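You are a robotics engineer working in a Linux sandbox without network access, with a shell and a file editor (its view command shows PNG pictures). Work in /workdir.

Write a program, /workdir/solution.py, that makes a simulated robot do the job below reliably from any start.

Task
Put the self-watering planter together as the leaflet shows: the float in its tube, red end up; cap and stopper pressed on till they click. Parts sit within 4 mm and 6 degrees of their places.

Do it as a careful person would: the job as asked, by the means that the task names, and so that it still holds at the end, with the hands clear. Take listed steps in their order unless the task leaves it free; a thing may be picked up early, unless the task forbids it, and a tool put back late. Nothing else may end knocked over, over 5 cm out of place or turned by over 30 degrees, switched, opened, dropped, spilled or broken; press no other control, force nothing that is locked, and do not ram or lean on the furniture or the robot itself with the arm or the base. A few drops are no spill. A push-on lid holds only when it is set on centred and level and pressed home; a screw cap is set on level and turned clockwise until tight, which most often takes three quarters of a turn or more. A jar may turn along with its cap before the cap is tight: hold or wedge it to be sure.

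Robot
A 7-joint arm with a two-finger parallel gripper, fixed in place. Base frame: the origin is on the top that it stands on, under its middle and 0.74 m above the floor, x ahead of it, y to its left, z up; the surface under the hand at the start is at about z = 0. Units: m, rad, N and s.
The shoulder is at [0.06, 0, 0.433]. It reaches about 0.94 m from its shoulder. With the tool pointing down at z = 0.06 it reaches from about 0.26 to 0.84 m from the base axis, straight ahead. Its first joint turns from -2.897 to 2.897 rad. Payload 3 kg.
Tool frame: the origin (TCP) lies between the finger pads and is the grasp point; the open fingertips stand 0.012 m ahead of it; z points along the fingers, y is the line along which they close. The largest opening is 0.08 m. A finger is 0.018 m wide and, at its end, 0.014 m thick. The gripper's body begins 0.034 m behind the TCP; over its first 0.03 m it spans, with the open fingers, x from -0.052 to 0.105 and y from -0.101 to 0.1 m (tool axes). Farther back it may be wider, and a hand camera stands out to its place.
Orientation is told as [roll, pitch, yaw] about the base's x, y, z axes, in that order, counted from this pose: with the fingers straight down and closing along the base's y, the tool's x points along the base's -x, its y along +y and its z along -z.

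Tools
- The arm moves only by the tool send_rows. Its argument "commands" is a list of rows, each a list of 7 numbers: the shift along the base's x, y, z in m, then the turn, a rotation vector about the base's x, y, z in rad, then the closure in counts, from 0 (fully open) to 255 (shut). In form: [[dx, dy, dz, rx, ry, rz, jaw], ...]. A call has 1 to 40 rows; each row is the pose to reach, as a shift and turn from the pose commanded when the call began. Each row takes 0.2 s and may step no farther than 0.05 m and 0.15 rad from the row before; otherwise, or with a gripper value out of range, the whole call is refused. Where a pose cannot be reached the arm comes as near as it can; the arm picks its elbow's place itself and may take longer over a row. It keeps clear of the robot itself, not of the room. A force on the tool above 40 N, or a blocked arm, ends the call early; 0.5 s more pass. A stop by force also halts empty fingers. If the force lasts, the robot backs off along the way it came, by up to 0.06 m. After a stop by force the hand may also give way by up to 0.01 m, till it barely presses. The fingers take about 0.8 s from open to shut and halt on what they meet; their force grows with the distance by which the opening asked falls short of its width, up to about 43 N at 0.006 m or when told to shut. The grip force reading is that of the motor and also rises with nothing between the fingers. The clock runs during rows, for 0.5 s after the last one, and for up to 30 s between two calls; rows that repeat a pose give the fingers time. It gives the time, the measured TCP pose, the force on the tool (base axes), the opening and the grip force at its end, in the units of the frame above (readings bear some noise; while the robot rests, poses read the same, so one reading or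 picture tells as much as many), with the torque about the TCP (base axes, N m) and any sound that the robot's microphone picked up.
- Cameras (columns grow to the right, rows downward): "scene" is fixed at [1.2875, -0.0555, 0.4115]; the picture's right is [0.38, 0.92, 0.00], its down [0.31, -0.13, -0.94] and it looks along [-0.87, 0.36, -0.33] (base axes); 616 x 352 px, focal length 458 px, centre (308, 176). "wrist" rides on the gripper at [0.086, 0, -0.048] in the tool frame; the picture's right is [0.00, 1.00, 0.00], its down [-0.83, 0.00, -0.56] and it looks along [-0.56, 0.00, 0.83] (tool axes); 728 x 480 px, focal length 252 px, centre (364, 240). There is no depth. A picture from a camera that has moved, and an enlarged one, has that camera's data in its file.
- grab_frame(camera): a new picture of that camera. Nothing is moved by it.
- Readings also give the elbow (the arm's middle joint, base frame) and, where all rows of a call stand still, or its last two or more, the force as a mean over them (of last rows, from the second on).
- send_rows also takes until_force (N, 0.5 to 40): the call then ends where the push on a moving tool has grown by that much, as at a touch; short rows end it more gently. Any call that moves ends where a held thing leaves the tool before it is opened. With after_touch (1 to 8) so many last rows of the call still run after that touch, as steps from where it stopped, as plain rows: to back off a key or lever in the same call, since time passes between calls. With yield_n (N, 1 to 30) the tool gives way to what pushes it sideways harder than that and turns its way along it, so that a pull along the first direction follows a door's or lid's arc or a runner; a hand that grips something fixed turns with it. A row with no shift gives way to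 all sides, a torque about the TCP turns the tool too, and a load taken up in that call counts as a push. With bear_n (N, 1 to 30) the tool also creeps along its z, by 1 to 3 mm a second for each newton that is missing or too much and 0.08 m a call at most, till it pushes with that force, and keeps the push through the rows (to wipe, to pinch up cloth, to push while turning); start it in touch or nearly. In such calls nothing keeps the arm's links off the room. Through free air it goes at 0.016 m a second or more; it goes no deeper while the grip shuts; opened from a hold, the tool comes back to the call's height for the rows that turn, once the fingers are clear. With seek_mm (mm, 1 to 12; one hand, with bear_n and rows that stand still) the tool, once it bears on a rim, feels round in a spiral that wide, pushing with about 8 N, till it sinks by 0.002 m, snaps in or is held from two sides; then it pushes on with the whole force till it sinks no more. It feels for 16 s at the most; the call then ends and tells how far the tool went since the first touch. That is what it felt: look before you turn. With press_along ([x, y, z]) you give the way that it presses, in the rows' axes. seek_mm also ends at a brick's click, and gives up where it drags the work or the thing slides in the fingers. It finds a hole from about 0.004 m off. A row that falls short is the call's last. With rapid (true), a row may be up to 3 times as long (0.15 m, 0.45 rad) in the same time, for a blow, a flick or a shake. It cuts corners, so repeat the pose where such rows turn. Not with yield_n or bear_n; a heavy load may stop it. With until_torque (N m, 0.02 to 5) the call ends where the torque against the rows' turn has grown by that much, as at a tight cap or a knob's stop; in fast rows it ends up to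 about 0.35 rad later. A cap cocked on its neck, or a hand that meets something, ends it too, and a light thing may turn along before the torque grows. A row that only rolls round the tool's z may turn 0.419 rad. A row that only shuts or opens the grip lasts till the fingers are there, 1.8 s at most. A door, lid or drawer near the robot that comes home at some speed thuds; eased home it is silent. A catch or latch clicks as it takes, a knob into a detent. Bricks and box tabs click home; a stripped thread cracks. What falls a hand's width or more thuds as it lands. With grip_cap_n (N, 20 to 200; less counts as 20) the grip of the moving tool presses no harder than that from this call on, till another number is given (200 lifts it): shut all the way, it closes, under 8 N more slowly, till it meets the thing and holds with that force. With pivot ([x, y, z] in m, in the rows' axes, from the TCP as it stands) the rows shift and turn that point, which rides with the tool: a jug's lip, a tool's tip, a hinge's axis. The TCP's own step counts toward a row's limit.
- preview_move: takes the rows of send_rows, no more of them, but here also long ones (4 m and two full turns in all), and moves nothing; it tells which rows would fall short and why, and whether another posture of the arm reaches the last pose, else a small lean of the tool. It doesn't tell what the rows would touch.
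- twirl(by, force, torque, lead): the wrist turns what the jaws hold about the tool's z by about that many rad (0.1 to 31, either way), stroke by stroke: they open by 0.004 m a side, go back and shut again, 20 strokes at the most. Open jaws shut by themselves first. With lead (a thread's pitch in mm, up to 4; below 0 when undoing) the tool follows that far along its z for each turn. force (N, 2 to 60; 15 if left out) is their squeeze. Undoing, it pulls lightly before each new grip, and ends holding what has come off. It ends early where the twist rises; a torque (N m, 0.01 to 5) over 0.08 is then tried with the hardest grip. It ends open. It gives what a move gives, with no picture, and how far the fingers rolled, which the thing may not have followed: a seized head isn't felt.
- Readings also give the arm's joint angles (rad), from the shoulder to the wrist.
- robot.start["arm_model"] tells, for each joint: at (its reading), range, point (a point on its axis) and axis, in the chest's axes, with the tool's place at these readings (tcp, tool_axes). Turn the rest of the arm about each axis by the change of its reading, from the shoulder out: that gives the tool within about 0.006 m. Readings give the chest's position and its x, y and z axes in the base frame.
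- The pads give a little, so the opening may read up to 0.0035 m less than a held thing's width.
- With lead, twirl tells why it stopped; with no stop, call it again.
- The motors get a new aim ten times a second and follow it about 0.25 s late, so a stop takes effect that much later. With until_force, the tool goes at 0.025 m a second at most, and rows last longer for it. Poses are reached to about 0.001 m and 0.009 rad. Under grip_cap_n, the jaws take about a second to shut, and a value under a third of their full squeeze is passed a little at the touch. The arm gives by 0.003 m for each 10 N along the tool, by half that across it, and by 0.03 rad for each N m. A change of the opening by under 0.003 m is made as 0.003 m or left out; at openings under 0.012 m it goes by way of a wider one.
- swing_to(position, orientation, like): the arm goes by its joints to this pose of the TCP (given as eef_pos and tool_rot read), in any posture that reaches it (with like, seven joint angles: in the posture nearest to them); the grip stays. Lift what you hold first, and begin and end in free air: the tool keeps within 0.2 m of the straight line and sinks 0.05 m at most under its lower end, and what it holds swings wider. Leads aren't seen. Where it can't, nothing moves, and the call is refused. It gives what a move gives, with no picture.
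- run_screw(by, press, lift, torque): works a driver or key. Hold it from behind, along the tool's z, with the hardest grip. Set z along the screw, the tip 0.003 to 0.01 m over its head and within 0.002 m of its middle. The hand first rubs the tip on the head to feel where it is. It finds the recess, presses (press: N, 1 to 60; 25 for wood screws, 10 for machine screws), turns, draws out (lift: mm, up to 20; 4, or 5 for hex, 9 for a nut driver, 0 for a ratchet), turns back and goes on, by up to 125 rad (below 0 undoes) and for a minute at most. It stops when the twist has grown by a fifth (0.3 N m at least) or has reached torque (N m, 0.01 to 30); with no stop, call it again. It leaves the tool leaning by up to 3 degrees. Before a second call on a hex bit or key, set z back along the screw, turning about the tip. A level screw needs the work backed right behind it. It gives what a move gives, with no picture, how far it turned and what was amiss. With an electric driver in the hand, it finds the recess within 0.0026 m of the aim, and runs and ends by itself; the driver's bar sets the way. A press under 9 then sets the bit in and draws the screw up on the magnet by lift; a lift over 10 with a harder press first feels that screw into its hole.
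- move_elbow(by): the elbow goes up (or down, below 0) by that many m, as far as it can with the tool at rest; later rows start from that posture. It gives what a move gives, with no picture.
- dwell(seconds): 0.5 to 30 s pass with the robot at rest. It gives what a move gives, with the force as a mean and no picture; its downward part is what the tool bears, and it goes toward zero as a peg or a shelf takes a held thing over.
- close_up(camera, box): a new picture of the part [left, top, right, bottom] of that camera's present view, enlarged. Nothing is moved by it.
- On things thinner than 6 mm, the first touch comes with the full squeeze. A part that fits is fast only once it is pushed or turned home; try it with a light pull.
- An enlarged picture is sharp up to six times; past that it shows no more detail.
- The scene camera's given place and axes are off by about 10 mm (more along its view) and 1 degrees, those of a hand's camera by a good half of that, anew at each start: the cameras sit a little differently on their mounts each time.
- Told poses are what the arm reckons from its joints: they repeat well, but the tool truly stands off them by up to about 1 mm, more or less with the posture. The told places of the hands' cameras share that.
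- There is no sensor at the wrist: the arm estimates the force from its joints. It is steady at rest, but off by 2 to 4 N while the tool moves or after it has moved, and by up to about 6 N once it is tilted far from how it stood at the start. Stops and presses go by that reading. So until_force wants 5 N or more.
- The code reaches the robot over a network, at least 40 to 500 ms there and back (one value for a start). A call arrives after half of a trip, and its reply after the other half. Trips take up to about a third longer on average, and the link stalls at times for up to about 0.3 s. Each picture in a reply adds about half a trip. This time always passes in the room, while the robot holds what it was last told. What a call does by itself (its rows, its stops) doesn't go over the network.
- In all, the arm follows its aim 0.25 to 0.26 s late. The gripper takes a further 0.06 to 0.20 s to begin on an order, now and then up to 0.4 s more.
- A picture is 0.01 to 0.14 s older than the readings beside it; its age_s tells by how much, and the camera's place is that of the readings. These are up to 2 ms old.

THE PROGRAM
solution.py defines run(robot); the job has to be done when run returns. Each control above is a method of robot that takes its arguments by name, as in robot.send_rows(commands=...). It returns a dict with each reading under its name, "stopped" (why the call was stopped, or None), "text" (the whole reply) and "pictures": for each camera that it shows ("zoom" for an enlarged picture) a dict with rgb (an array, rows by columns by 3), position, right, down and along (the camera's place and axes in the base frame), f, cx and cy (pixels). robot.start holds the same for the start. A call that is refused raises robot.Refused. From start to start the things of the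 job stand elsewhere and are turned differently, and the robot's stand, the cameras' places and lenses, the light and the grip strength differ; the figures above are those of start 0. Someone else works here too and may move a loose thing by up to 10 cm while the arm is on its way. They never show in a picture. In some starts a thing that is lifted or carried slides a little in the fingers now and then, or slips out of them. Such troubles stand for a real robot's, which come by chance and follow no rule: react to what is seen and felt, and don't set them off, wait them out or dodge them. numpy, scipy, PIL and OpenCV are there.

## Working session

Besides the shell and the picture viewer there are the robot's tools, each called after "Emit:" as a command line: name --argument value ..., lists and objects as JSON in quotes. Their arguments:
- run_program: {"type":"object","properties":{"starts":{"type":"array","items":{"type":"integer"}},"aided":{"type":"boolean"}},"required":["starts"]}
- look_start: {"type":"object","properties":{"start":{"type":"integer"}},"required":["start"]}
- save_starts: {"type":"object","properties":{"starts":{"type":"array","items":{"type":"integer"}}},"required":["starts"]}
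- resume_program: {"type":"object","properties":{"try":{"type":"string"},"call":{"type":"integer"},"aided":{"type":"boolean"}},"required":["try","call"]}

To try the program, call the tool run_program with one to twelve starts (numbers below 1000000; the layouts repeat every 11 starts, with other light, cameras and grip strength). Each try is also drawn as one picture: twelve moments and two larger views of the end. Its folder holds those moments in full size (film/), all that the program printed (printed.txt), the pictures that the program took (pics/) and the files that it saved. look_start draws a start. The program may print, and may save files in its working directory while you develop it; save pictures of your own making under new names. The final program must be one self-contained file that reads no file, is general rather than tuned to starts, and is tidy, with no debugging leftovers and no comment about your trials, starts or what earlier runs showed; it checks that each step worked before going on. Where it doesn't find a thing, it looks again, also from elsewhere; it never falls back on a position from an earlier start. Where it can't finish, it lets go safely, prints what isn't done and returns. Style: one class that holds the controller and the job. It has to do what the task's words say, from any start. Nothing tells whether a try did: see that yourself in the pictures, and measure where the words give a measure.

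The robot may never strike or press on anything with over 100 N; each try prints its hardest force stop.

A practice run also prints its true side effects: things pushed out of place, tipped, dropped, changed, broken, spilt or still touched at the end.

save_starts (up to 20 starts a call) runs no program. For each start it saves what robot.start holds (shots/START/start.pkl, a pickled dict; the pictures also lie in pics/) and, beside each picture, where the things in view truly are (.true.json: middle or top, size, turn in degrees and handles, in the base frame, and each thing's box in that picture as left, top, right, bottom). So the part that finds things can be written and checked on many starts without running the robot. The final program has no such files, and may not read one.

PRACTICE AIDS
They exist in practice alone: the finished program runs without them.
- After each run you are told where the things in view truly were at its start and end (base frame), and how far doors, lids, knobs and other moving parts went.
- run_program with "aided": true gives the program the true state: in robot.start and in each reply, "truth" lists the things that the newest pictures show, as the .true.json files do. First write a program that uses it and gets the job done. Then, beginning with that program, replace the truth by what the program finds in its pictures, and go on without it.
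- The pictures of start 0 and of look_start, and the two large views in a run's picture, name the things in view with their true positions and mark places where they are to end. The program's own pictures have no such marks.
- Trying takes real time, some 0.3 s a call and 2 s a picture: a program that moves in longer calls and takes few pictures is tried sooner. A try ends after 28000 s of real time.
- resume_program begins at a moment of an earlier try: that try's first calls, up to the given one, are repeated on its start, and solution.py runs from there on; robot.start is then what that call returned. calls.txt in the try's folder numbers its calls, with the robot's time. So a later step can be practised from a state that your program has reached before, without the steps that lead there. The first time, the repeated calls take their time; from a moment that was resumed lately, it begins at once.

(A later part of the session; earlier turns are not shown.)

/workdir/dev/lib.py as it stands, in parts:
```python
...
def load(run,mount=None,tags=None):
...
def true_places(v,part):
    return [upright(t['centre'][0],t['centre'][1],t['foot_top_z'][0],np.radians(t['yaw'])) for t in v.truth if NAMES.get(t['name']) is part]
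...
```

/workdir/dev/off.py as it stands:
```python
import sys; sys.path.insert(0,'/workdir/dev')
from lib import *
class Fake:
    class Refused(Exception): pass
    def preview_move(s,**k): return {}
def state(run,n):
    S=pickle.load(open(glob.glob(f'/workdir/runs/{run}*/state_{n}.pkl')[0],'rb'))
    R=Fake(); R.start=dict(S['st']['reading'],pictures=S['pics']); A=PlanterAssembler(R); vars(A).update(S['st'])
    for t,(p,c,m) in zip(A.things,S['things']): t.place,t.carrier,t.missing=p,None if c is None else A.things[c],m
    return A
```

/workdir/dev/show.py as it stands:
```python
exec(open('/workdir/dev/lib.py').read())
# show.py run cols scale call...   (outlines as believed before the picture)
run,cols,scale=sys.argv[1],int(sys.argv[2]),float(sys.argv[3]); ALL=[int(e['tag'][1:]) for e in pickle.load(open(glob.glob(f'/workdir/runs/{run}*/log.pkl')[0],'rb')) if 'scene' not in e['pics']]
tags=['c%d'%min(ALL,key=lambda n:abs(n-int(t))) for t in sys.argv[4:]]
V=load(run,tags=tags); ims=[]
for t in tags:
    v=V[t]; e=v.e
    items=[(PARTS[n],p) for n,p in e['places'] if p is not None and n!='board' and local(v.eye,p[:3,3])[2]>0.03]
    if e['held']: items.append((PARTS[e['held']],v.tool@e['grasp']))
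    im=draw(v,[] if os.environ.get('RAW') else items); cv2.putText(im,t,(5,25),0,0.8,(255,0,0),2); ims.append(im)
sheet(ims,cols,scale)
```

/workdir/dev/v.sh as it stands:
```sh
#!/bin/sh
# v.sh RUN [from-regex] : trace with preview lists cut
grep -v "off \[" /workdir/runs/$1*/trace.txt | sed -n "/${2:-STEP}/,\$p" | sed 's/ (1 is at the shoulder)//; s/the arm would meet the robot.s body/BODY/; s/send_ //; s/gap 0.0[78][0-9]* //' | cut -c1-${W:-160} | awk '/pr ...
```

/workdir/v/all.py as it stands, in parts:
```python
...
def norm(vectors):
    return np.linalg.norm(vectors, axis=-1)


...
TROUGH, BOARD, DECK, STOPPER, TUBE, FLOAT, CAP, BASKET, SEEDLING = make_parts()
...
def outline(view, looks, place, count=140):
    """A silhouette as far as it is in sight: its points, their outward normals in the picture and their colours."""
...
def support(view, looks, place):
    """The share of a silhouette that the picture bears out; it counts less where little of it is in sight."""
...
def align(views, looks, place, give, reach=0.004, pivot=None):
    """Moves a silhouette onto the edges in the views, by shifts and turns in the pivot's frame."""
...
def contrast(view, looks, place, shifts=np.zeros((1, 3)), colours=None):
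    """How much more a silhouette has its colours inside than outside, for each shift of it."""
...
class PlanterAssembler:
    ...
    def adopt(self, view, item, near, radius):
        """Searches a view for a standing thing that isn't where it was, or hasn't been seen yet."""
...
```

Emit:
run_program --starts '[211,212,213,214,215,216,217,218,219,220,221]' --aided true

```text
start 211: the program ran to its end; ended at 510 s after 208 calls; force stops 0; side effects: none; picture: runs/046_start211/film.png
truly, at the start (base frame, m): planter trough middle [0.423, 0.297, 0.035], turned -3.0 degrees; planter deck middle [0.12, 0.291, 0.012], turned -18.0 degrees; gauge tube middle [0.645, 0.235, 0.061], turned 0.0 degrees; gauge float middle [0.705, 0.235, 0.053], turned 0.0 degrees; net basket middle [0.635, 0.315, 0.032], turned 0.0 degrees; seedling plug middle [0.775, 0.315, 0.056], turned 0.0 degrees; net basket middle [0.707, 0.315, 0.032], turned 0.0 degrees; seedling plug middle [0.838, 0.315, 0.056], turned 0.0 degrees; filler stopper middle [0.835, 0.235, 0.021], turned 0.0 degrees; gauge cap middle [0.77, 0.235, 0.016], turned 0.0 degrees
truly, at the end (base frame, m): planter trough middle [0.423, 0.297, 0.035], turned -3.0 degrees; planter deck middle [0.424, 0.296, 0.07], turned -3.0 degrees; gauge tube middle [0.532, 0.29, 0.062], turned -1.0 degrees; gauge float middle [0.533, 0.29, 0.058], turned -6.0 degrees; net basket middle [0.48, 0.292, 0.051], turned -7.0 degrees; seedling plug middle [0.48, 0.293, 0.079], turned -2.0 degrees; net basket middle [0.367, 0.298, 0.051], turned 4.0 degrees; seedling plug middle [0.368, 0.298, 0.079], turned -4.0 degrees; filler stopper middle [0.424, 0.296, 0.084], turned 20.0 degrees; gauge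 cap middle [0.532, 0.29, 0.111], turned -3.0 degrees; yellow t-shirt middle [0.526, 0.508, 0.032], its own corners (two of the hem, then the upper outer ends) [[0.531, 0.429, 0.001], [0.522, 0.501, 0.001], [0.624, 0.557, 0.001], [0.449, 0.453, 0.001]], the middle of its top edge [0.548, 0.592, 0.005], 20% lying open; seedling board middle [0.735, 0.279, 0.018], turned 0.0 degrees; planter leaflet middle [0.165, 0.531, 0.133], turned 6.0 degrees

start 212: the program ran to its end; ended at 547 s after 209 calls; force stops 0; side effects: none; picture: runs/046_start212/film.png
truly, at the start (base frame, m): planter trough middle [0.427, 0.294, 0.035], turned 4.0 degrees; planter deck middle [0.112, 0.265, 0.012], turned -18.0 degrees; gauge tube middle [0.645, 0.235, 0.061], turned 0.0 degrees; gauge float middle [0.705, 0.235, 0.053], turned 0.0 degrees; net basket middle [0.635, 0.315, 0.032], turned 0.0 degrees; seedling plug middle [0.775, 0.315, 0.056], turned 0.0 degrees; net basket middle [0.707, 0.315, 0.032], turned 0.0 degrees; seedling plug middle [0.838, 0.315, 0.056], turned 0.0 degrees; filler stopper middle [0.835, 0.235, 0.021], turned 0.0 degrees; gauge cap middle [0.77, 0.235, 0.016], turned 0.0 degrees; planter leaflet middle [0.195, 0.527, 0.133], turned -2.0 degrees; yellow t-shirt middle [0.526, 0.508, 0.032], its own corners (two of the hem, then the upper outer ends) [[0.531, 0.429, 0.001], [0.522, 0.501, 0.001], [0.624, 0.557, 0.001], [0.449, 0.453, 0.001]], the middle of its top edge [0.548, 0.592, 0.005], 20% lying open
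truly, at the end (base frame, m): planter trough middle [0.427, 0.294, 0.035], turned 4.0 degrees; planter deck middle [0.428, 0.293, 0.07], turned 4.0 degrees; gauge tube middle [0.537, 0.3, 0.062], turned -3.0 degrees; gauge float middle [0.537, 0.299, 0.058], turned 5.0 degrees; net basket middle [0.484, 0.296, 0.051], turned 11.0 degrees; seedling plug middle [0.485, 0.296, 0.079], turned 4.0 degrees; net basket middle [0.372, 0.289, 0.051], turned 19.0 degrees; seedling plug middle [0.372, 0.29, 0.079], turned 3.0 degrees; filler stopper middle [0.428, 0.293, 0.084], turned -11.0 degrees; gauge cap middle [0.537, 0.3, 0.111], turned 5.0 degrees; yellow t-shirt middle [0.526, 0.508, 0.032], its own corners (two of the hem, then the upper outer ends) [[0.531, 0.429, 0.001], [0.522, 0.501, 0.001], [0.624, 0.557, 0.001], [0.449, 0.453, 0.001]], the middle of its top edge [0.548, 0.592, 0.005], 20% lying open; seedling board middle [0.735, 0.28, 0.018], turned 0.0 degrees; planter leaflet middle [0.195, 0.527, 0.133], turned -2.0 degrees

start 213: the program ran to its end; ended at 516 s after 208 calls; force stops 0; side effects: none; picture: runs/046_start213/film.png
truly, at the start (base frame, m): planter trough middle [0.403, 0.262, 0.035], turned 11.0 degrees; planter deck middle [0.079, 0.27, 0.012], turned 14.0 degrees; gauge tube middle [0.645, 0.235, 0.061], turned 0.0 degrees; gauge float middle [0.705, 0.235, 0.053], turned 0.0 degrees; net basket middle [0.635, 0.315, 0.032], turned 0.0 degrees; seedling plug middle [0.775, 0.315, 0.056], turned 0.0 degrees; net basket middle [0.707, 0.315, 0.032], turned 0.0 degrees; seedling plug middle [0.838, 0.315, 0.056], turned 0.0 degrees; filler stopper middle [0.835, 0.235, 0.021], turned 0.0 degrees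; gauge cap middle [0.77, 0.235, 0.016], turned 0.0 degrees; planter leaflet middle [0.112, 0.524, 0.133], turned -2.0 degrees; yellow t-shirt middle [0.526, 0.508, 0.032], its own corners (two of the hem, then the upper outer ends) [[0.531, 0.429, 0.001], [0.522, 0.501, 0.001], [0.624, 0.557, 0.001], [0.449, 0.453, 0.001]], the middle of its top edge [0.548, 0.592, 0.005], 20% lying open
truly, at the end (base frame, m): planter trough middle [0.403, 0.262, 0.035], turned 11.0 degrees; planter deck middle [0.402, 0.262, 0.07], turned 10.0 degrees; gauge tube middle [0.509, 0.281, 0.062], turned -5.0 degrees; gauge float middle [0.511, 0.281, 0.058], turned 5.0 degrees; net basket middle [0.457, 0.271, 0.051], turned 17.0 degrees; seedling plug middle [0.458, 0.272, 0.079], turned 12.0 degrees; net basket middle [0.347, 0.253, 0.051], turned 24.0 degrees; seedling plug middle [0.348, 0.252, 0.079], turned 6.0 degrees; filler stopper middle [0.402, 0.262, 0.084], turned -5.0 degrees; gauge cap middle [0.509, 0.281, 0.111], turned 10.0 degrees; yellow t-shirt middle [0.526, 0.508, 0.032], its own corners (two of the hem, then the upper outer ends) [[0.531, 0.429, 0.001], [0.522, 0.501, 0.001], [0.624, 0.557, 0.001], [0.449, 0.453, 0.001]], the middle of its top edge [0.548, 0.592, 0.005], 20% lying open; seedling board middle [0.735, 0.28, 0.018], turned 0.0 degrees
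truly, parts that move: brown carton back bottom flap turns from 90 (shut) to 0 (open) degrees: 0 at the start, 0 to 0 on the way, 0 at the end; brown carton front bottom flap turns from 90 (shut) to 0 (open) degrees: 0 at the start, 0 to 0 on the way, 0 at the end; brown carton left bottom flap turns from 90 (shut) to 0 (open) degrees: 0 at the start, 0 to 0 on the way, 0 at the end

start 214: the program ran to its end; ended at 567 s after 212 calls; force stops 0; side effects: none; picture: runs/046_start214/film.png
truly, at the start (base frame, m): planter trough middle [0.408, 0.297, 0.035], turned 3.0 degrees; planter deck middle [0.098, 0.261, 0.012], turned 16.0 degrees; gauge tube middle [0.645, 0.235, 0.061], turned 0.0 degrees; gauge float middle [0.705, 0.235, 0.053], turned 0.0 degrees; net basket middle [0.635, 0.315, 0.032], turned 0.0 degrees; seedling plug middle [0.775, 0.315, 0.056], turned 0.0 degrees; net basket middle [0.707, 0.315, 0.032], turned 0.0 degrees; seedling plug middle [0.838, 0.315, 0.056], turned 0.0 degrees; filler stopper middle [0.835, 0.235, 0.021], turned 0.0 degrees; gauge cap middle [0.77, 0.235, 0.016], turned 0.0 degrees
truly, at the end (base frame, m): planter trough middle [0.408, 0.297, 0.035], turned 3.0 degrees; planter deck middle [0.408, 0.298, 0.07], turned 3.0 degrees; gauge tube middle [0.516, 0.305, 0.062], turned 2.0 degrees; gauge float middle [0.515, 0.305, 0.058], turned 2.0 degrees; net basket middle [0.464, 0.301, 0.051], turned 10.0 degrees; seedling plug middle [0.464, 0.301, 0.079], turned 3.0 degrees; net basket middle [0.352, 0.294, 0.051], turned 18.0 degrees; seedling plug middle [0.353, 0.296, 0.079], turned 2.0 degrees; filler stopper middle [0.408, 0.298, 0.084], turned -11.0 degrees; gauge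 cap middle [0.516, 0.305, 0.111], turned 11.0 degrees; yellow t-shirt middle [0.526, 0.508, 0.032], its own corners (two of the hem, then the upper outer ends) [[0.53, 0.429, 0.001], [0.522, 0.501, 0.001], [0.624, 0.557, 0.001], [0.449, 0.453, 0.001]], the middle of its top edge [0.548, 0.592, 0.005], 20% lying open; seedling board middle [0.735, 0.28, 0.018], turned 0.0 degrees; planter leaflet middle [0.139, 0.53, 0.133], turned 9.0 degrees

start 215: the program ran to its end; ended at 534 s after 213 calls; force stops 0; side effects: none; picture: runs/046_start215/film.png
truly, at the start (base frame, m): planter trough middle [0.305, 0.3, 0.035], turned -11.0 degrees; planter deck middle [0.012, 0.276, 0.012], turned 16.0 degrees; gauge tube middle [0.544, 0.229, 0.061], turned 0.0 degrees; gauge float middle [0.604, 0.229, 0.053], turned 0.0 degrees; net basket middle [0.534, 0.309, 0.032], turned 0.0 degrees; seedling plug middle [0.674, 0.31, 0.056], turned 0.0 degrees; net basket middle [0.606, 0.309, 0.032], turned 0.0 degrees; seedling plug middle [0.737, 0.31, 0.056], turned 0.0 degrees; filler stopper middle [0.734, 0.23, 0.021], turned 0.0 degrees; gauge cap middle [0.669, 0.23, 0.016], turned 0.0 degrees; yellow t-shirt middle [0.426, 0.508, 0.032], its own corners (two of the hem, then the upper outer ends) [[0.431, 0.429, 0.001], [0.422, 0.501, 0.001], [0.524, 0.557, 0.001], [0.349, 0.453, 0.001]], the middle of its top edge [0.448, 0.592, 0.005], 20% lying open; planter leaflet middle [0.041, 0.533, 0.133], turned 3.0 degrees
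truly, at the end (base frame, m): planter trough middle [0.305, 0.3, 0.035], turned -11.0 degrees; planter deck middle [0.306, 0.299, 0.07], turned -11.0 degrees; gauge tube middle [0.412, 0.279, 0.062], turned -4.0 degrees; gauge float middle [0.413, 0.279, 0.058], turned 5.0 degrees; net basket middle [0.361, 0.289, 0.051], turned 79.0 degrees; seedling plug middle [0.361, 0.289, 0.079], turned -11.0 degrees; net basket middle [0.25, 0.31, 0.051], turned 4.0 degrees; seedling plug middle [0.252, 0.31, 0.079], turned -12.0 degrees; filler stopper middle [0.306, 0.299, 0.084], turned -4.0 degrees; gauge cap middle [0.412, 0.279, 0.111], turned 4.0 degrees; planter leaflet middle [0.041, 0.533, 0.133], turned 3.0 degrees; yellow t-shirt middle [0.426, 0.508, 0.032], its own corners (two of the hem, then the upper outer ends) [[0.431, 0.429, 0.001], [0.422, 0.501, 0.001], [0.524, 0.557, 0.001], [0.349, 0.453, 0.001]], the middle of its top edge [0.448, 0.592, 0.005], 20% lying open

start 216: the program ran to its end; ended at 560 s after 228 calls; force stops 0; side effects: none; picture: runs/046_start216/film.png
truly, at the start (base frame, m): planter trough middle [0.305, 0.265, 0.035], turned -13.0 degrees; planter deck middle [0.007, 0.274, 0.012], turned 7.0 degrees; gauge tube middle [0.545, 0.235, 0.061], turned 0.0 degrees; gauge float middle [0.605, 0.235, 0.053], turned 0.0 degrees; net basket middle [0.535, 0.315, 0.032], turned 0.0 degrees; seedling plug middle [0.675, 0.315, 0.056], turned 0.0 degrees; net basket middle [0.607, 0.315, 0.032], turned 0.0 degrees; seedling plug middle [0.738, 0.315, 0.056], turned 0.0 degrees; filler stopper middle [0.735, 0.235, 0.021], turned 0.0 degrees; gauge cap middle [0.67, 0.235, 0.016], turned 0.0 degrees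; seedling board middle [0.635, 0.28, 0.018], turned 0.0 degrees
truly, at the end (base frame, m): planter trough middle [0.305, 0.265, 0.035], turned -13.0 degrees; planter deck middle [0.305, 0.264, 0.07], turned -13.0 degrees; gauge tube middle [0.545, 0.235, 0.061], turned 18.0 degrees; gauge float middle [0.605, 0.235, 0.053], turned 0.0 degrees; net basket middle [0.535, 0.315, 0.032], turned 0.0 degrees; seedling plug middle [0.675, 0.315, 0.056], turned 0.0 degrees; net basket middle [0.607, 0.315, 0.032], turned 0.0 degrees; seedling plug middle [0.738, 0.315, 0.056], turned 0.0 degrees; filler stopper middle [0.305, 0.264, 0.084], turned 1.0 degrees; gauge cap middle [0.67, 0.235, 0.016], turned 0.0 degrees; yellow t-shirt middle [0.426, 0.508, 0.032], its own corners (two of the hem, then the upper outer ends) [[0.43, 0.429, 0.001], [0.422, 0.501, 0.001], [0.524, 0.557, 0.001], [0.349, 0.453, 0.001]], the middle of its top edge [0.448, 0.592, 0.005], 20% lying open; seedling board middle [0.635, 0.28, 0.018], turned 0.0 degrees
Not done: the tube is not in its place, nor is what follows it in the leaflet.

start 217: the program ran to its end; ended at 582 s after 226 calls; force stops 0; side effects: none; picture: runs/046_start217/film.png
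truly, at the start (base frame, m): planter trough middle [0.016, 0.448, 0.035], turned 28.0 degrees; planter deck middle [-0.226, 0.197, 0.012], turned 66.0 degrees; gauge tube middle [0.219, 0.552, 0.061], turned 45.0 degrees; gauge float middle [0.262, 0.594, 0.053], turned 45.0 degrees; net basket middle [0.155, 0.601, 0.032], turned 45.0 degrees; seedling plug middle [0.254, 0.7, 0.056], turned 45.0 degrees; net basket middle [0.206, 0.652, 0.032], turned 45.0 degrees; seedling plug middle [0.299, 0.745, 0.056], turned 45.0 degrees; filler stopper middle [0.353, 0.686, 0.021], turned 45.0 degrees; gauge cap middle [0.307, 0.64, 0.016], turned 45.0 degrees; yellow t-shirt middle [-0.058, 0.66, 0.032], its own corners (two of the hem, then the upper outer ends) [[0.001, 0.608, 0.001], [-0.056, 0.652, 0.001], [-0.024, 0.765, 0.001], [-0.074, 0.567, 0.001]], the middle of its top edge [-0.102, 0.735, 0.005], 20% lying open; seedling board middle [0.251, 0.647, 0.018], turned 45.0 degrees; planter leaflet middle [-0.358, 0.409, 0.133], turned 52.0 degrees
truly, at the end (base frame, m): planter trough middle [0.016, 0.448, 0.035], turned 28.0 degrees; planter deck middle [0.017, 0.449, 0.07], turned 28.0 degrees; gauge tube middle [0.113, 0.5, 0.062], turned 44.0 degrees; gauge float middle [0.112, 0.5, 0.058], turned 42.0 degrees; net basket middle [0.066, 0.475, 0.051], turned 28.0 degrees; seedling plug middle [0.066, 0.474, 0.079], turned 29.0 degrees; net basket middle [-0.033, 0.422, 0.051], turned 43.0 degrees; seedling plug middle [-0.033, 0.422, 0.079], turned 27.0 degrees; filler stopper middle [0.017, 0.449, 0.084], turned 35.0 degrees; gauge cap middle [0.113, 0.5, 0.111], turned 43.0 degrees; yellow t-shirt middle [-0.058, 0.66, 0.032], its own corners (two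 of the hem, then the upper outer ends) [[0.001, 0.608, 0.001], [-0.056, 0.652, 0.001], [-0.024, 0.765, 0.001], [-0.074, 0.567, 0.001]], the middle of its top edge [-0.102, 0.735, 0.005], 20% lying open; seedling board middle [0.251, 0.647, 0.018], turned 45.0 degrees

start 218: the program ran to its end; ended at 546 s after 213 calls; force stops 0; side effects: none; picture: runs/046_start218/film.png
truly, at the start (base frame, m): planter trough middle [0.408, 0.262, 0.035], turned 8.0 degrees; planter deck middle [0.068, 0.274, 0.012], turned -8.0 degrees; gauge tube middle [0.645, 0.235, 0.061], turned 0.0 degrees; gauge float middle [0.705, 0.235, 0.053], turned 0.0 degrees; net basket middle [0.635, 0.315, 0.032], turned 0.0 degrees; seedling plug middle [0.775, 0.315, 0.056], turned 0.0 degrees; net basket middle [0.707, 0.315, 0.032], turned 0.0 degrees; seedling plug middle [0.838, 0.315, 0.056], turned 0.0 degrees; filler stopper middle [0.835, 0.235, 0.021], turned 0.0 degrees; gauge cap middle [0.77, 0.235, 0.016], turned 0.0 degrees; planter leaflet middle [0.141, 0.538, 0.133], turned -2.0 degrees
truly, at the end (base frame, m): planter trough middle [0.408, 0.262, 0.035], turned 8.0 degrees; planter deck middle [0.409, 0.264, 0.07], turned 8.0 degrees; gauge tube middle [0.517, 0.281, 0.062], turned 0.0 degrees; gauge float middle [0.518, 0.28, 0.058], turned -1.0 degrees; net basket middle [0.465, 0.272, 0.051], turned 9.0 degrees; seedling plug middle [0.466, 0.272, 0.079], turned 10.0 degrees; net basket middle [0.354, 0.255, 0.051], turned 24.0 degrees; seedling plug middle [0.353, 0.256, 0.079], turned 8.0 degrees; filler stopper middle [0.409, 0.264, 0.084], turned -4.0 degrees; gauge cap middle [0.517, 0.281, 0.111], turned 10.0 degrees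; yellow t-shirt middle [0.526, 0.508, 0.032], its own corners (two of the hem, then the upper outer ends) [[0.531, 0.429, 0.001], [0.522, 0.501, 0.001], [0.624, 0.557, 0.001], [0.449, 0.453, 0.001]], the middle of its top edge [0.548, 0.592, 0.005], 20% lying open; seedling board middle [0.735, 0.28, 0.018], turned 0.0 degrees

start 219: the program ran to its end; ended at 543 s after 204 calls; force stops 0; side effects: none; picture: runs/046_start219/film.png
truly, at the start (base frame, m): planter trough middle [0.428, 0.263, 0.035], turned -5.0 degrees; planter deck middle [0.08, 0.261, 0.012], turned 7.0 degrees; gauge tube middle [0.645, 0.235, 0.061], turned 0.0 degrees; gauge float middle [0.705, 0.235, 0.053], turned 0.0 degrees; net basket middle [0.635, 0.315, 0.032], turned 0.0 degrees; seedling plug middle [0.775, 0.315, 0.056], turned 0.0 degrees; net basket middle [0.707, 0.315, 0.032], turned 0.0 degrees; seedling plug middle [0.838, 0.315, 0.056], turned 0.0 degrees; filler stopper middle [0.835, 0.235, 0.021], turned 0.0 degrees; gauge cap middle [0.77, 0.235, 0.016], turned 0.0 degrees; seedling board middle [0.735, 0.28, 0.018], turned 0.0 degrees
truly, at the end (base frame, m): planter trough middle [0.428, 0.263, 0.035], turned -5.0 degrees; planter deck middle [0.428, 0.264, 0.07], turned -4.0 degrees; gauge tube middle [0.536, 0.256, 0.062], turned 3.0 degrees; gauge float middle [0.537, 0.255, 0.058], turned 6.0 degrees; net basket middle [0.483, 0.259, 0.051], turned 33.0 degrees; seedling plug middle [0.483, 0.26, 0.079], turned -4.0 degrees; net basket middle [0.372, 0.268, 0.051], turned -1.0 degrees; seedling plug middle [0.373, 0.267, 0.079], turned -4.0 degrees; filler stopper middle [0.428, 0.264, 0.084], turned 18.0 degrees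; gauge cap middle [0.536, 0.256, 0.111], turned 11.0 degrees; yellow t-shirt middle [0.526, 0.508, 0.032], its own corners (two of the hem, then the upper outer ends) [[0.531, 0.429, 0.001], [0.522, 0.501, 0.001], [0.624, 0.557, 0.001], [0.449, 0.453, 0.001]], the middle of its top edge [0.548, 0.592, 0.005], 20% lying open; seedling board middle [0.735, 0.28, 0.018], turned 0.0 degrees

start 220: the program ran to its end; ended at 615 s after 242 calls; force stops 0; side effects: none; picture: runs/046_start220/film.png
truly, at the start (base frame, m): planter trough middle [0.444, 0.282, 0.035], turned 2.0 degrees; planter deck middle [0.131, 0.299, 0.012], turned 24.0 degrees; gauge tube middle [0.645, 0.235, 0.061], turned 0.0 degrees; gauge float middle [0.705, 0.235, 0.053], turned 0.0 degrees; net basket middle [0.635, 0.315, 0.032], turned 0.0 degrees; seedling plug middle [0.775, 0.315, 0.056], turned 0.0 degrees; net basket middle [0.707, 0.315, 0.032], turned 0.0 degrees; seedling plug middle [0.838, 0.315, 0.056], turned 0.0 degrees; filler stopper middle [0.835, 0.235, 0.021], turned 0.0 degrees; gauge cap middle [0.77, 0.235, 0.016], turned 0.0 degrees; planter leaflet middle [0.144, 0.54, 0.133], turned 5.0 degrees; yellow t-shirt middle [0.526, 0.508, 0.032], its own corners (two of the hem, then the upper outer ends) [[0.531, 0.429, 0.001], [0.522, 0.501, 0.001], [0.624, 0.557, 0.001], [0.449, 0.453, 0.001]], the middle of its top edge [0.548, 0.592, 0.005], 20% lying open
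truly, at the end (base frame, m): planter trough middle [0.444, 0.282, 0.035], turned 2.0 degrees; planter deck middle [0.444, 0.282, 0.07], turned 1.0 degrees; gauge tube middle [0.553, 0.285, 0.062], turned 2.0 degrees; gauge float middle [0.554, 0.284, 0.058], turned 2.0 degrees; net basket middle [0.501, 0.283, 0.051], turned -29.0 degrees; seedling plug middle [0.502, 0.284, 0.079], turned 1.0 degrees; net basket middle [0.388, 0.281, 0.051], turned -14.0 degrees; seedling plug middle [0.389, 0.281, 0.079], turned 1.0 degrees; filler stopper middle [0.444, 0.282, 0.084], turned -13.0 degrees; gauge cap middle [0.553, 0.285, 0.111], turned -1.0 degrees; yellow t-shirt middle [0.526, 0.508, 0.032], its own corners (two of the hem, then the upper outer ends) [[0.531, 0.429, 0.001], [0.522, 0.501, 0.001], [0.624, 0.557, 0.001], [0.449, 0.453, 0.001]], the middle of its top edge [0.548, 0.592, 0.005], 20% lying open; seedling board middle [0.735, 0.28, 0.018], turned 0.0 degrees

start 221: the program ran to its end; ended at 685 s after 302 calls; force stops 0; side effects: none; picture: runs/046_start221/film.png
truly, at the start (base frame, m): planter trough middle [0.312, 0.268, 0.035], turned 1.0 degrees; planter deck middle [0.007, 0.296, 0.012], turned 24.0 degrees; gauge tube middle [0.545, 0.235, 0.061], turned 0.0 degrees; gauge float middle [0.605, 0.235, 0.053], turned 0.0 degrees; net basket middle [0.535, 0.315, 0.032], turned 0.0 degrees; seedling plug middle [0.675, 0.315, 0.056], turned 0.0 degrees; net basket middle [0.607, 0.315, 0.032], turned 0.0 degrees; seedling plug middle [0.738, 0.315, 0.056], turned 0.0 degrees; filler stopper middle [0.735, 0.235, 0.021], turned 0.0 degrees; gauge cap middle [0.67, 0.235, 0.016], turned 0.0 degrees;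 seedling board middle [0.635, 0.28, 0.018], turned 0.0 degrees
truly, at the end (base frame, m): planter trough middle [0.312, 0.268, 0.035], turned 1.0 degrees; planter deck middle [0.313, 0.268, 0.07], turned 1.0 degrees; gauge tube middle [0.422, 0.271, 0.062], turned 1.0 degrees; gauge float middle [0.422, 0.271, 0.058], turned 1.0 degrees; net basket middle [0.369, 0.269, 0.051], turned -89.0 degrees; seedling plug middle [0.675, 0.315, 0.056], turned 0.0 degrees; net basket middle [0.607, 0.315, 0.032], turned 2.0 degrees; seedling plug middle [0.738, 0.315, 0.056], turned 0.0 degrees; filler stopper middle [0.313, 0.268, 0.084], turned 20.0 degrees; gauge cap middle [0.422, 0.271, 0.111], turned 1.0 degrees; yellow t-shirt middle [0.426, 0.508, 0.032], its own corners (two of the hem, then the upper outer ends) [[0.431, 0.429, 0.001], [0.422, 0.501, 0.001], [0.524, 0.557, 0.001], [0.349, 0.453, 0.001]], the middle of its top edge [0.448, 0.592, 0.005], 20% lying open; seedling board middle [0.635, 0.28, 0.018], turned 0.0 degrees
Not done: the basket is not in its place, nor is what follows it in the leaflet.
```

```bash
cd /workdir; W=175 dev/v.sh 046_start216 | awk '/STEP .* tube/{p=1} p' | head -60
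```

```text
STEP #69 tube
plan #70 1.0s ('tube', (array([0.545, 0.235, 0.1  , 2.218, 0.   , 0.   ]), np.float64(0.04), array([0., 0., 1.]), np.float64(0.86)))
   #71 t173 [0.305 0.263 0.161] [ 2.26 -0.12 -0.  ] gap 0.0411 F [-0.1, 0.2, -0.5] q [ 0.9  0.2  0.   2.8  0.6  0.2 -2. ]    
   #72 t176 [0.546 0.235 0.155] [ 2.22 -0.    0.  ] gap 0.0411 F [-0.6, 0.8, 0.3] q [ 0.7  0.5 -0.3  2.2  0.3  0.5 -2. ]    
refresh #73 0.5s (False, 'tube@[0.563 0.235 0.061] err[18.4 -0.   0. ] tilt0.0/0')
   #74 t178 [0.546 0.235 0.155] [ 2.22 -0.    0.  ] F [-0.8, 0.6, 0.3] q [ 0.7  0.5 -0.3  2.2  0.3  0.5 -2. ]    
   #76 t182 [0.533 0.289 0.223] [ 2.09  0.4  -0.01] F [-0.2, 2.3, -1.0] q [ 1.2  0.4 -0.6  2.2 -0.2  0.7 -1.2]    
   #79 t189 [0.544 0.235 0.216] [ 2.36 -0.    0.  ] F [0.6, 0.1, -1.4] q [ 0.8  0.3 -0.3  2.3  0.2  0.6 -2. ]    
   #82 t196 [0.547 0.235 0.216] [ 0.26 -0.    0.  ] F [-1.8, 0.7, 1.2] q [ 1.2  0.4 -0.7  2.2  0.5  0.6 -0.1]    
locate 3 2 0.86 [0.545 0.235 0.061] 0
find #83 7.9s (True, 'tube@[0.545 0.235 0.061] err[ 0.2 -0.1  0. ] tilt0.0/0')
plan #84 0.9s ('tube', (array([0.545, 0.235, 0.1  , 0.262, 0.   , 0.   ]), np.float64(0.04), array([0., 0., 1.]), np.float64(0.85)))
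   #85 t209 [0.546 0.235 0.216] [ 0.26 -0.    0.  ] gap 0.0401 F [-1.7, 0.9, 1.3] q [ 1.2  0.4 -0.7  2.2  0.5  0.6 -0.1]    
   #86 t211 [0.545 0.234 0.154] [ 0.26  0.   -0.  ] gap 0.0401 F [-0.6, -1.3, -1.1] q [ 1.1  0.6 -0.6  2.2  0.6  0.5 -0.2]    
refresh #87 0.5s (True, 'tube@[0.545 0.235 0.061] err[0.4 0.1 0. ] tilt0.0/0')
   #88 t213 [0.545 0.236 0.155] [ 0.27  0.   -0.  ] gap 0.0401 F [-0.6, -0.5, 0.7] q [ 1.1  0.6 -0.6  2.2  0.6  0.5 -0.2]    
   #89 t217 [0.545 0.235 0.101] [ 0.26 -0.   -0.  ] gap 0.0401 F [0.4, 0.7, 1.5] q [ 1.   0.7 -0.4  2.2  0.7  0.4 -0.3] 7   
   #90 t218 [0.545 0.235 0.101] [ 0.26 -0.   -0.  ] gap 0.0224 F [0.4, 0.8, 1.6] q [ 1.   0.7 -0.4  2.2  0.7  0.4 -0.3]    
   #91 t220 [0.545 0.235 0.15 ] [ 0.26 -0.   -0.  ] gap 0.0 F [0.8, 1.9, -1.4] q [ 1.   0.6 -0.5  2.2  0.6  0.5 -0.2]   row 5: the held thing left the tool 
pick #91 28.3s (True, 'tube', '')
   #93 t223 [0.363 0.28  0.242] [0.26 0.4  0.  ] gap 0.0 F [0.7, 1.5, 0.2] q [ 1.4  0.2 -0.7  2.4  0.3  1.   0.2]    
find_planter #94 0.7s (True, 'trough@[0.305 0.264 0.035] err[ 0.5 -1.1  0. ] dyaw0.7 tilt0.0/0')
   #95 t226 [0.363 0.28  0.242] [0.26 0.4  0.  ] F [0.9, 1.5, 0.2] q [ 1.4  0.2 -0.7  2.4  0.3  1.   0.2]    
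   #97 t229 [0.605 0.25  0.223] [ 0.26  0.4  -0.  ] F [0.0, 0.7, 1.7] q [ 0.9  0.8 -0.6  1.6  0.5  1.3 -0.1]    
   #100 t236 [0.555 0.232 0.216] [0.26 0.01 0.  ] F [-0.2, 0.2, 0.7] q [ 1.2  0.5 -0.7  2.2  0.5  0.6 -0.2]    
   #103 t242 [0.555 0.232 0.216] [ 2.36 -0.   -0.  ] F [-0.4, 0.3, -0.3] q [ 0.8  0.4 -0.4  2.2  0.2  0.6 -2.1]    
locate 3 1 0.43 [0.553 0.232 0.061] 0
   #106 t248 [0.501 0.119 0.222] [ 2.35  0.4  -0.  ] F [0.1, 3.4, -0.1] q [ 1.3  0.2 -1.   2.6 -0.7  0.3 -1.4]    
   #109 t254 [0.392 0.186 0.234] [2.36 0.   0.  ] F [0.7, -0.1, 0.1] q [ 1.3 -0.1 -0.8  2.8 -0.2  0.4 -1.7]    
   #112 t260 [0.394 0.185 0.233] [0.26 0.   0.  ] F [0.4, 2.3, 1.4] q [ 1.  -0.1 -0.6  2.8 -0.1  0.4  0.3]    
locate 3 3 0.48 [0.346 0.216 0.016] 64
   #115 t268 [0.737 0.181 0.222] [-1.05  0.4  -0.  ] F [1.0, -0.3, 0.2] q [ 0.6  0.9 -0.5  1.4  0.8  1.3  0.8]    
   #118 t277 [0.581 0.19  0.17 ] [ 0.26 -0.    0.  ] F [-0.4, 2.7, 0.4] q [ 0.9  0.5 -0.5  2.2  0.5  0.5 -0.3]    
   #121 t283 [0.581 0.189 0.17 ] [2.1  0.01 0.  ] F [-0.7, 2.1, 1.5] q [ 0.5  0.5 -0.2  2.2  0.1  0.5 -1.9]    
locate 3 3 0.23 [0.581 0.187 0.015] 86
   #124 t289 [0.354 0.289 0.223] [ 2.09  0.39 -0.  ] F [-1.0, 1.5, -1.2] q [ 1.1  0.1 -0.2  2.6 -0.6  0.7 -0.7]    
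   #127 t297 [0.301 0.18  0.16 ] [ 2.62 -0.4   0.  ] F [-0.2, 2.4, 3.2] q [ 1.3  0.1 -0.7  2.8  0.9  0.6 -2.8]    
   #130 t304 [0.276 0.225 0.167] [ 0.52  0.2  -0.  ] F [-0.9, -0.3, 0.4] q [ 2.1  0.2 -1.2  2.8  0.6  0.5 -0.2]    
locate 3 4 0.26 [0.249 0.209 0.015] 86
   #133 t311 [0.599 0.365 0.222] [ 0.52  0.4  -0.  ] F [-0.8, 0.1, 0.0] q [ 1.1  1.  -0.8  1.3  0.6  1.5 -0.3]    
   #136 t318 [0.685 0.44  0.204] [ 0.52 -0.2   0.  ] F [0.2, 0.1, 0.7] q [ 1.2  1.1 -0.8  1.4  0.9  0.8 -0.3]    
   #139 t325 [0.679 0.464 0.204] [ 2.88  0.19 -0.  ] F [0.0, 0.9, -1.1] q [ 1.   1.  -0.5  1.3  0.4  0.9 -2.4]    
locate 3 3 0.32 [0.711 0.454 0.052] 0
   #142 t332 [0.726 0.031 0.222] [2.88 0.4  0.  ] F [0.2, 2.2, 2.2] q [ 0.6  0.6 -0.5  2.   0.5  0.2 -3.1]    
   #145 t341 [0.726 0.178 0.17 ] [2.09 0.   0.  ] F [-1.7, 2.0, 1.3] q [ 0.8  0.9 -0.6  1.6  0.6  0.9 -2.2]    
   #148 t348 [0.727 0.178 0.17 ] [-0.  0.  0.] F [0.8, -1.3, 0.3] q [ 1.   1.1 -0.9  1.6  1.   1.  -0.2]    
locate 3 2 0.19 [0.706 0.182 0.015] 86
   #151 t354 [0.367 0.015 0.222] [0.  0.4 0. ] F [1.3, 1.0, 1.2] q [ 1.8  0.6 -1.6  2.7  0.7  1.1 -0.5]    
   #154 t362 [0.331 0.203 0.167] [ 0.52  0.2  -0.  ] F [0.3, -0.5, 0.5] q [ 2.1  0.6 -1.3  2.7  1.   0.7 -0.6]    
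   #157 t369 [0.331 0.172 0.167] [ 2.62 -0.2  -0.  ] F [-0.5, 2.5, 0.2] q [ 1.6  0.1 -0.9  2.8  0.8  0.4 -2.7]    
locate 3 3 0.16 [0.304 0.188 0.015] 86
find #158 50.9s (True, 'tube@[0.346 0.216 0.016] err[-199.3  -19.3  -45. ] tilt64.3/0')
plan #158 0.0s ('tube', None)
plan #158 0.0s ('tube', None)
plan #158 0.0s ('tube', None)
plan #158 0.0s ('tube', None)
plan #158 0.0s ('tube', None)
pick #158 51.0s (False, 'tube', '')
   #160 t375 [0.349 0.255 0.216] [2.36 0.4  0.  ] F [-0.2, 1.2, -0.2] q [ 1.3  0.  -0.5  2.7 -0.8  0.6 -0.8]    
refresh #161 0.1s (False, 'tube@[0.346 0.216 0.016] err[-199.3  -19.3  -45. ] tilt64.3/0')
```

```bash
cd /workdir; W=175 dev/v.sh 046_start221 | awk '/STEP .* basket/{p++} p>1' | grep -v "^   #" | head -40
```

```text
STEP #242 basket
plan #243 8.9s ('basket', (array([ 0.607,  0.314,  0.06 ,  0.524, -0.12 ,  0.   ]), np.float64(0.076), array([0., 0., 1.]), np.float64(3.09)))
refresh #246 0.1s (True, 'basket@[0.607 0.315 0.032] err[-0.3 -0.  -0.1] tilt0.0/0')
between_fingers #249 0.1s (np.True_, 'basket@[0.607 0.315 0.032] err[-0.3 -0.  -0.1] tilt0.0/0')
pick #251 14.8s (True, 'basket', '')
low_way #251 0.4s [[0.61, 0.17, 0.1, 0.53], [0.33, 0.13, 0.1, 0.74]]
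insert #253 1.5s (False, 'basket')
find_planter #256 0.5s (True, 'trough@[0.31  0.267 0.035] err[-1.6 -0.9  0. ] dyaw0.5 tilt0.0/0')
locate 3 1 0.13 [0.657 0.532 0.025] 74
find #281 10.5s (False, 'basket@[0.258 0.268 0.111] err[-111.4   -0.8   60.4] tilt0.2/0')
pick #281 10.5s (False, 'basket', '')
find #300 4.7s (False, 'basket@[0.258 0.268 0.111] err[-111.4   -0.8   60.4] tilt0.2/0')
pick #300 4.7s (False, 'basket', '')
```

```bash
cd /workdir; W=175 dev/v.sh 046_start221 | awk '/STEP .* basket/{p++} p>1' | sed -n '8,24p'; cd dev;  python3 show.py 046_start216 3 0.6 73 77 98 101 104 110; cp ../v/a.png ../v/b.png; python3 show.py 046_start221 3 0.6 249 256 260 263 266 272
```

```text
between_fingers #249 0.1s (np.True_, 'basket@[0.607 0.315 0.032] err[-0.3 -0.  -0.1] tilt0.0/0')
   #250 t597 [0.607 0.314 0.06 ] [ 0.52 -0.13  0.  ] gap 0.0569 F [-0.4, 0.6, -2.2] q [ 0.7  0.9 -0.1  1.9  0.3  0.3 -0.2]    
   #251 t598 [0.606 0.315 0.1  ] [ 0.53 -0.12  0.  ] gap 0.0387 F [-1.5, -0.7, -1.5] q [ 0.7  0.8 -0.2  1.9  0.3  0.3 -0.2]   row 5: the held thing left the tool 
pick #251 14.8s (True, 'basket', '')
low_way #251 0.4s [[0.61, 0.17, 0.1, 0.53], [0.33, 0.13, 0.1, 0.74]]
   #253 t609 [0.257 0.268 0.14 ] [ 0.81 -0.12 -0.  ] gap 0.0 F [-2.3, 0.0, -0.4] q [ 0.9  0.2  0.1  2.9  0.4 -0.2 -0.1]    
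insert #253 1.5s (False, 'basket')
   #255 t613 [0.356 0.312 0.243] [0.78 0.4  0.  ] gap 0.0 F [-1.9, -0.6, 0.0] q [ 1.9  0.4 -1.1  2.3  0.4  1.1 -0.3]    
find_planter #256 0.5s (True, 'trough@[0.31  0.267 0.035] err[-1.6 -0.9  0. ] dyaw0.5 tilt0.0/0')
   #257 t614 [0.356 0.312 0.242] [0.78 0.4  0.  ] F [-2.0, -0.9, 0.3] q [ 1.9  0.4 -1.1  2.3  0.4  1.1 -0.3]    
   #259 t617 [0.3   0.312 0.223] [ 0.79  0.39 -0.  ] F [1.7, 0.2, 0.0] q [ 2.   0.3 -1.1  2.5  0.4  1.  -0.2]    
   #262 t620 [0.3   0.153 0.223] [ 0.79  0.4  -0.  ] F [0.3, 2.4, -1.3] q [ 1.7 -0.3 -1.2  2.8 -0.5  0.9  0.2]    
   #265 t624 [0.46  0.312 0.223] [0.79 0.4  0.  ] F [0.7, -1.5, 0.4] q [ 1.5  0.6 -0.9  2.   0.5  1.2 -0.4]    
   #268 t628 [0.627 0.516 0.177] [ 0.52 -0.2  -0.  ] F [0.2, -0.5, 0.0] q [ 1.3  1.1 -0.7  1.3  0.8  0.8 -0.1]    
   #271 t635 [0.623 0.537 0.178] [2.88 0.19 0.  ] F [-0.7, 0.8, -1.4] q [ 1.1  1.1 -0.5  1.2  0.3  0.9 -2.2]    
locate 3 1 0.13 [0.657 0.532 0.025] 74
   #274 t645 [0.023 0.342 0.206] [ 2.35  0.6  -0.  ] F [-0.2, 2.0, -0.8] q [ 2.4  0.2 -0.6  2.6 -0.2  1.  -0.4]    
```

View /workdir/v/b.png

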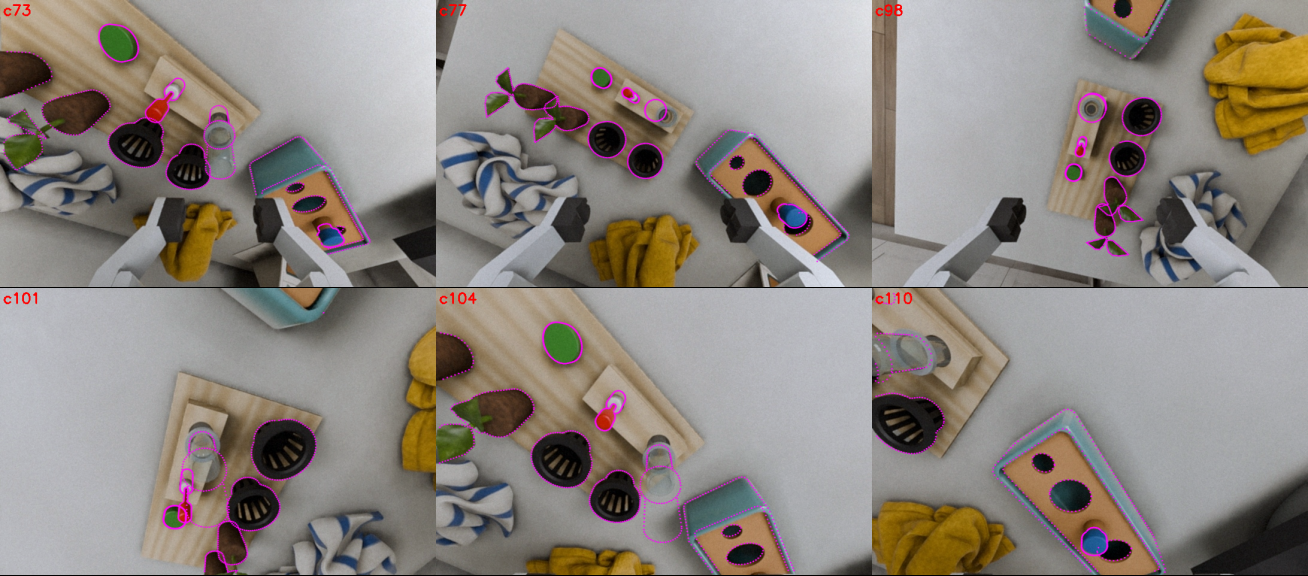

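View /workdir/v/a.png

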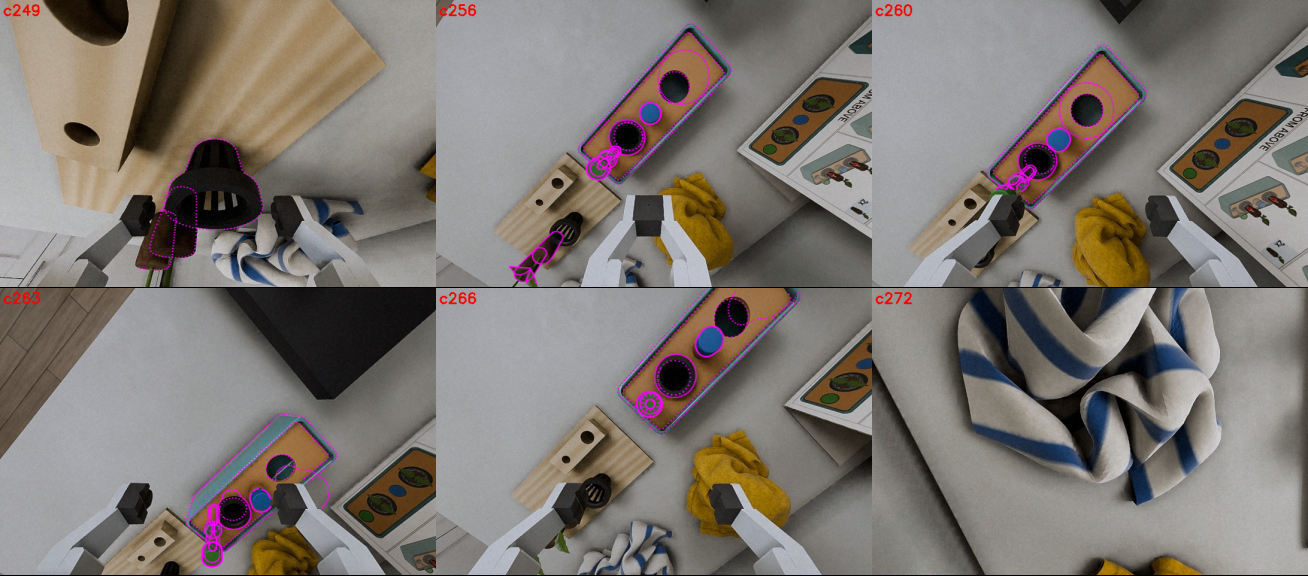

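```bash
cd /workdir; for f in runs/0[34]*/trace.txt; do grep -A14 "left the tool" $f | grep "^   #.*gap" | awk '{for(i=1;i<=NF;i++) if($i=="gap") g=$(i+1); if(/left the tool/){printf "%s->", g; n=1} else if(n){printf "%s ", g; n=0}}'; done; echo; cd dev; cat > t72.py <<'E'
from off import *
import re
A=state('045_start208',263)
for run in ['033_start33','045_start206','045_start210']+[os.path.basename(d) for d in sorted(glob.glob('/workdir/runs/046_*'))]:
    tags=['c'+m[1] for l in open('/workdir/runs/'+run+'/trace.txt') if (m:=re.match(r"refresh #(\d+)",l))]
    V=load(run,tags=tags)
    for t,v in V.items():
        p=[p for n,p in v.e['places'] if n=='board'][0]
        sh=outline(v,BOARD,p).share
        if sh<0.5 or norm(p[:3,3]-v.eye[:3,3])>0.45 or support(v,BOARD,p)>0.5: continue
        A.board.place=p; tr=true_places(v,BOARD)[0]
        g=align([v],BOARD,p,(0.005,0.005,0,0,0,0.1))
        ok=A.adopt(v,A.board,p[:3,3],0.13); q=A.board.place
        if ok and norm(q[:3,3]-p[:3,3])>0.004: print(run,t,'share %.2f old %.2f aligned %.2f new %.2f contrast %.2f %.2f'%(sh,support(v,BOARD,p),support(v,BOARD,g),support(v,BOARD,q),contrast(v,BOARD,g)[0],contrast(v,BOARD,q)[0]),'err',[round(norm(tr[:2,3]-x[:2,3])*1e3) for x in (p,g,q)])
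E
python3 t72.py
```

```text
0.0027->0.0 0.0->0.0 0.0->0.0 0.0->0.0 0.0->0.0 0.0->0.0 0.0387->0.0 
033_start33 c69 share 0.89 old 0.43 aligned 0.42 new 0.82 contrast 0.42 0.87 err [23, 22, 1]
033_start33 c86 share 0.94 old 0.35 aligned 0.37 new 0.66 contrast 0.42 0.82 err [23, 23, 2]
033_start33 c121 share 1.00 old 0.26 aligned 0.32 new 0.48 contrast 0.37 0.81 err [23, 23, 2]
033_start33 c138 share 0.82 old 0.34 aligned 0.42 new 0.67 contrast 0.48 0.75 err [23, 23, 1]
033_start33 c155 share 0.74 old 0.22 aligned 0.33 new 0.54 contrast 0.38 0.70 err [23, 22, 1]
045_start206 c76 share 0.73 old 0.11 aligned 0.56 new 0.38 contrast 0.59 0.62 err [7, 1, 3]
045_start206 c98 share 0.95 old 0.20 aligned 0.55 new 0.58 contrast 0.68 0.68 err [7, 1, 1]
045_start206 c115 share 1.00 old 0.17 aligned 0.59 new 0.49 contrast 0.69 0.71 err [7, 2, 1]
045_start206 c132 share 0.84 old 0.09 aligned 0.67 new 0.51 contrast 0.69 0.68 err [7, 1, 2]
045_start206 c167 share 0.72 old 0.17 aligned 0.57 new 0.74 contrast 0.78 0.80 err [7, 2, 0]
045_start206 c185 share 0.60 old 0.21 aligned 0.61 new 0.69 contrast 0.77 0.79 err [7, 2, 2]
045_start210 c193 share 0.53 old 0.11 aligned 0.47 new 0.56 contrast 0.46 0.65 err [39, 39, 2]
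045_start210 c219 share 0.85 old 0.06 aligned 0.20 new 0.28 contrast 0.32 0.70 err [39, 44, 3]
045_start210 c236 share 0.95 old 0.10 aligned 0.12 new 0.64 contrast 0.18 0.72 err [39, 38, 1]
046_start215 c191 share 0.53 old 0.36 aligned 0.51 new 0.04 contrast 0.58 0.57 err [2, 3, 5]
046_start216 c87 share 0.82 old 0.30 aligned 0.33 new 0.71 contrast 0.35 0.82 err [19, 17, 0]
046_start219 c126 share 0.91 old 0.40 aligned 0.63 new 0.07 contrast 0.82 0.79 err [1, 2, 6]
046_start220 c164 share 0.92 old 0.05 aligned 0.21 new 0.49 contrast 0.16 0.77 err [77, 77, 6]
```

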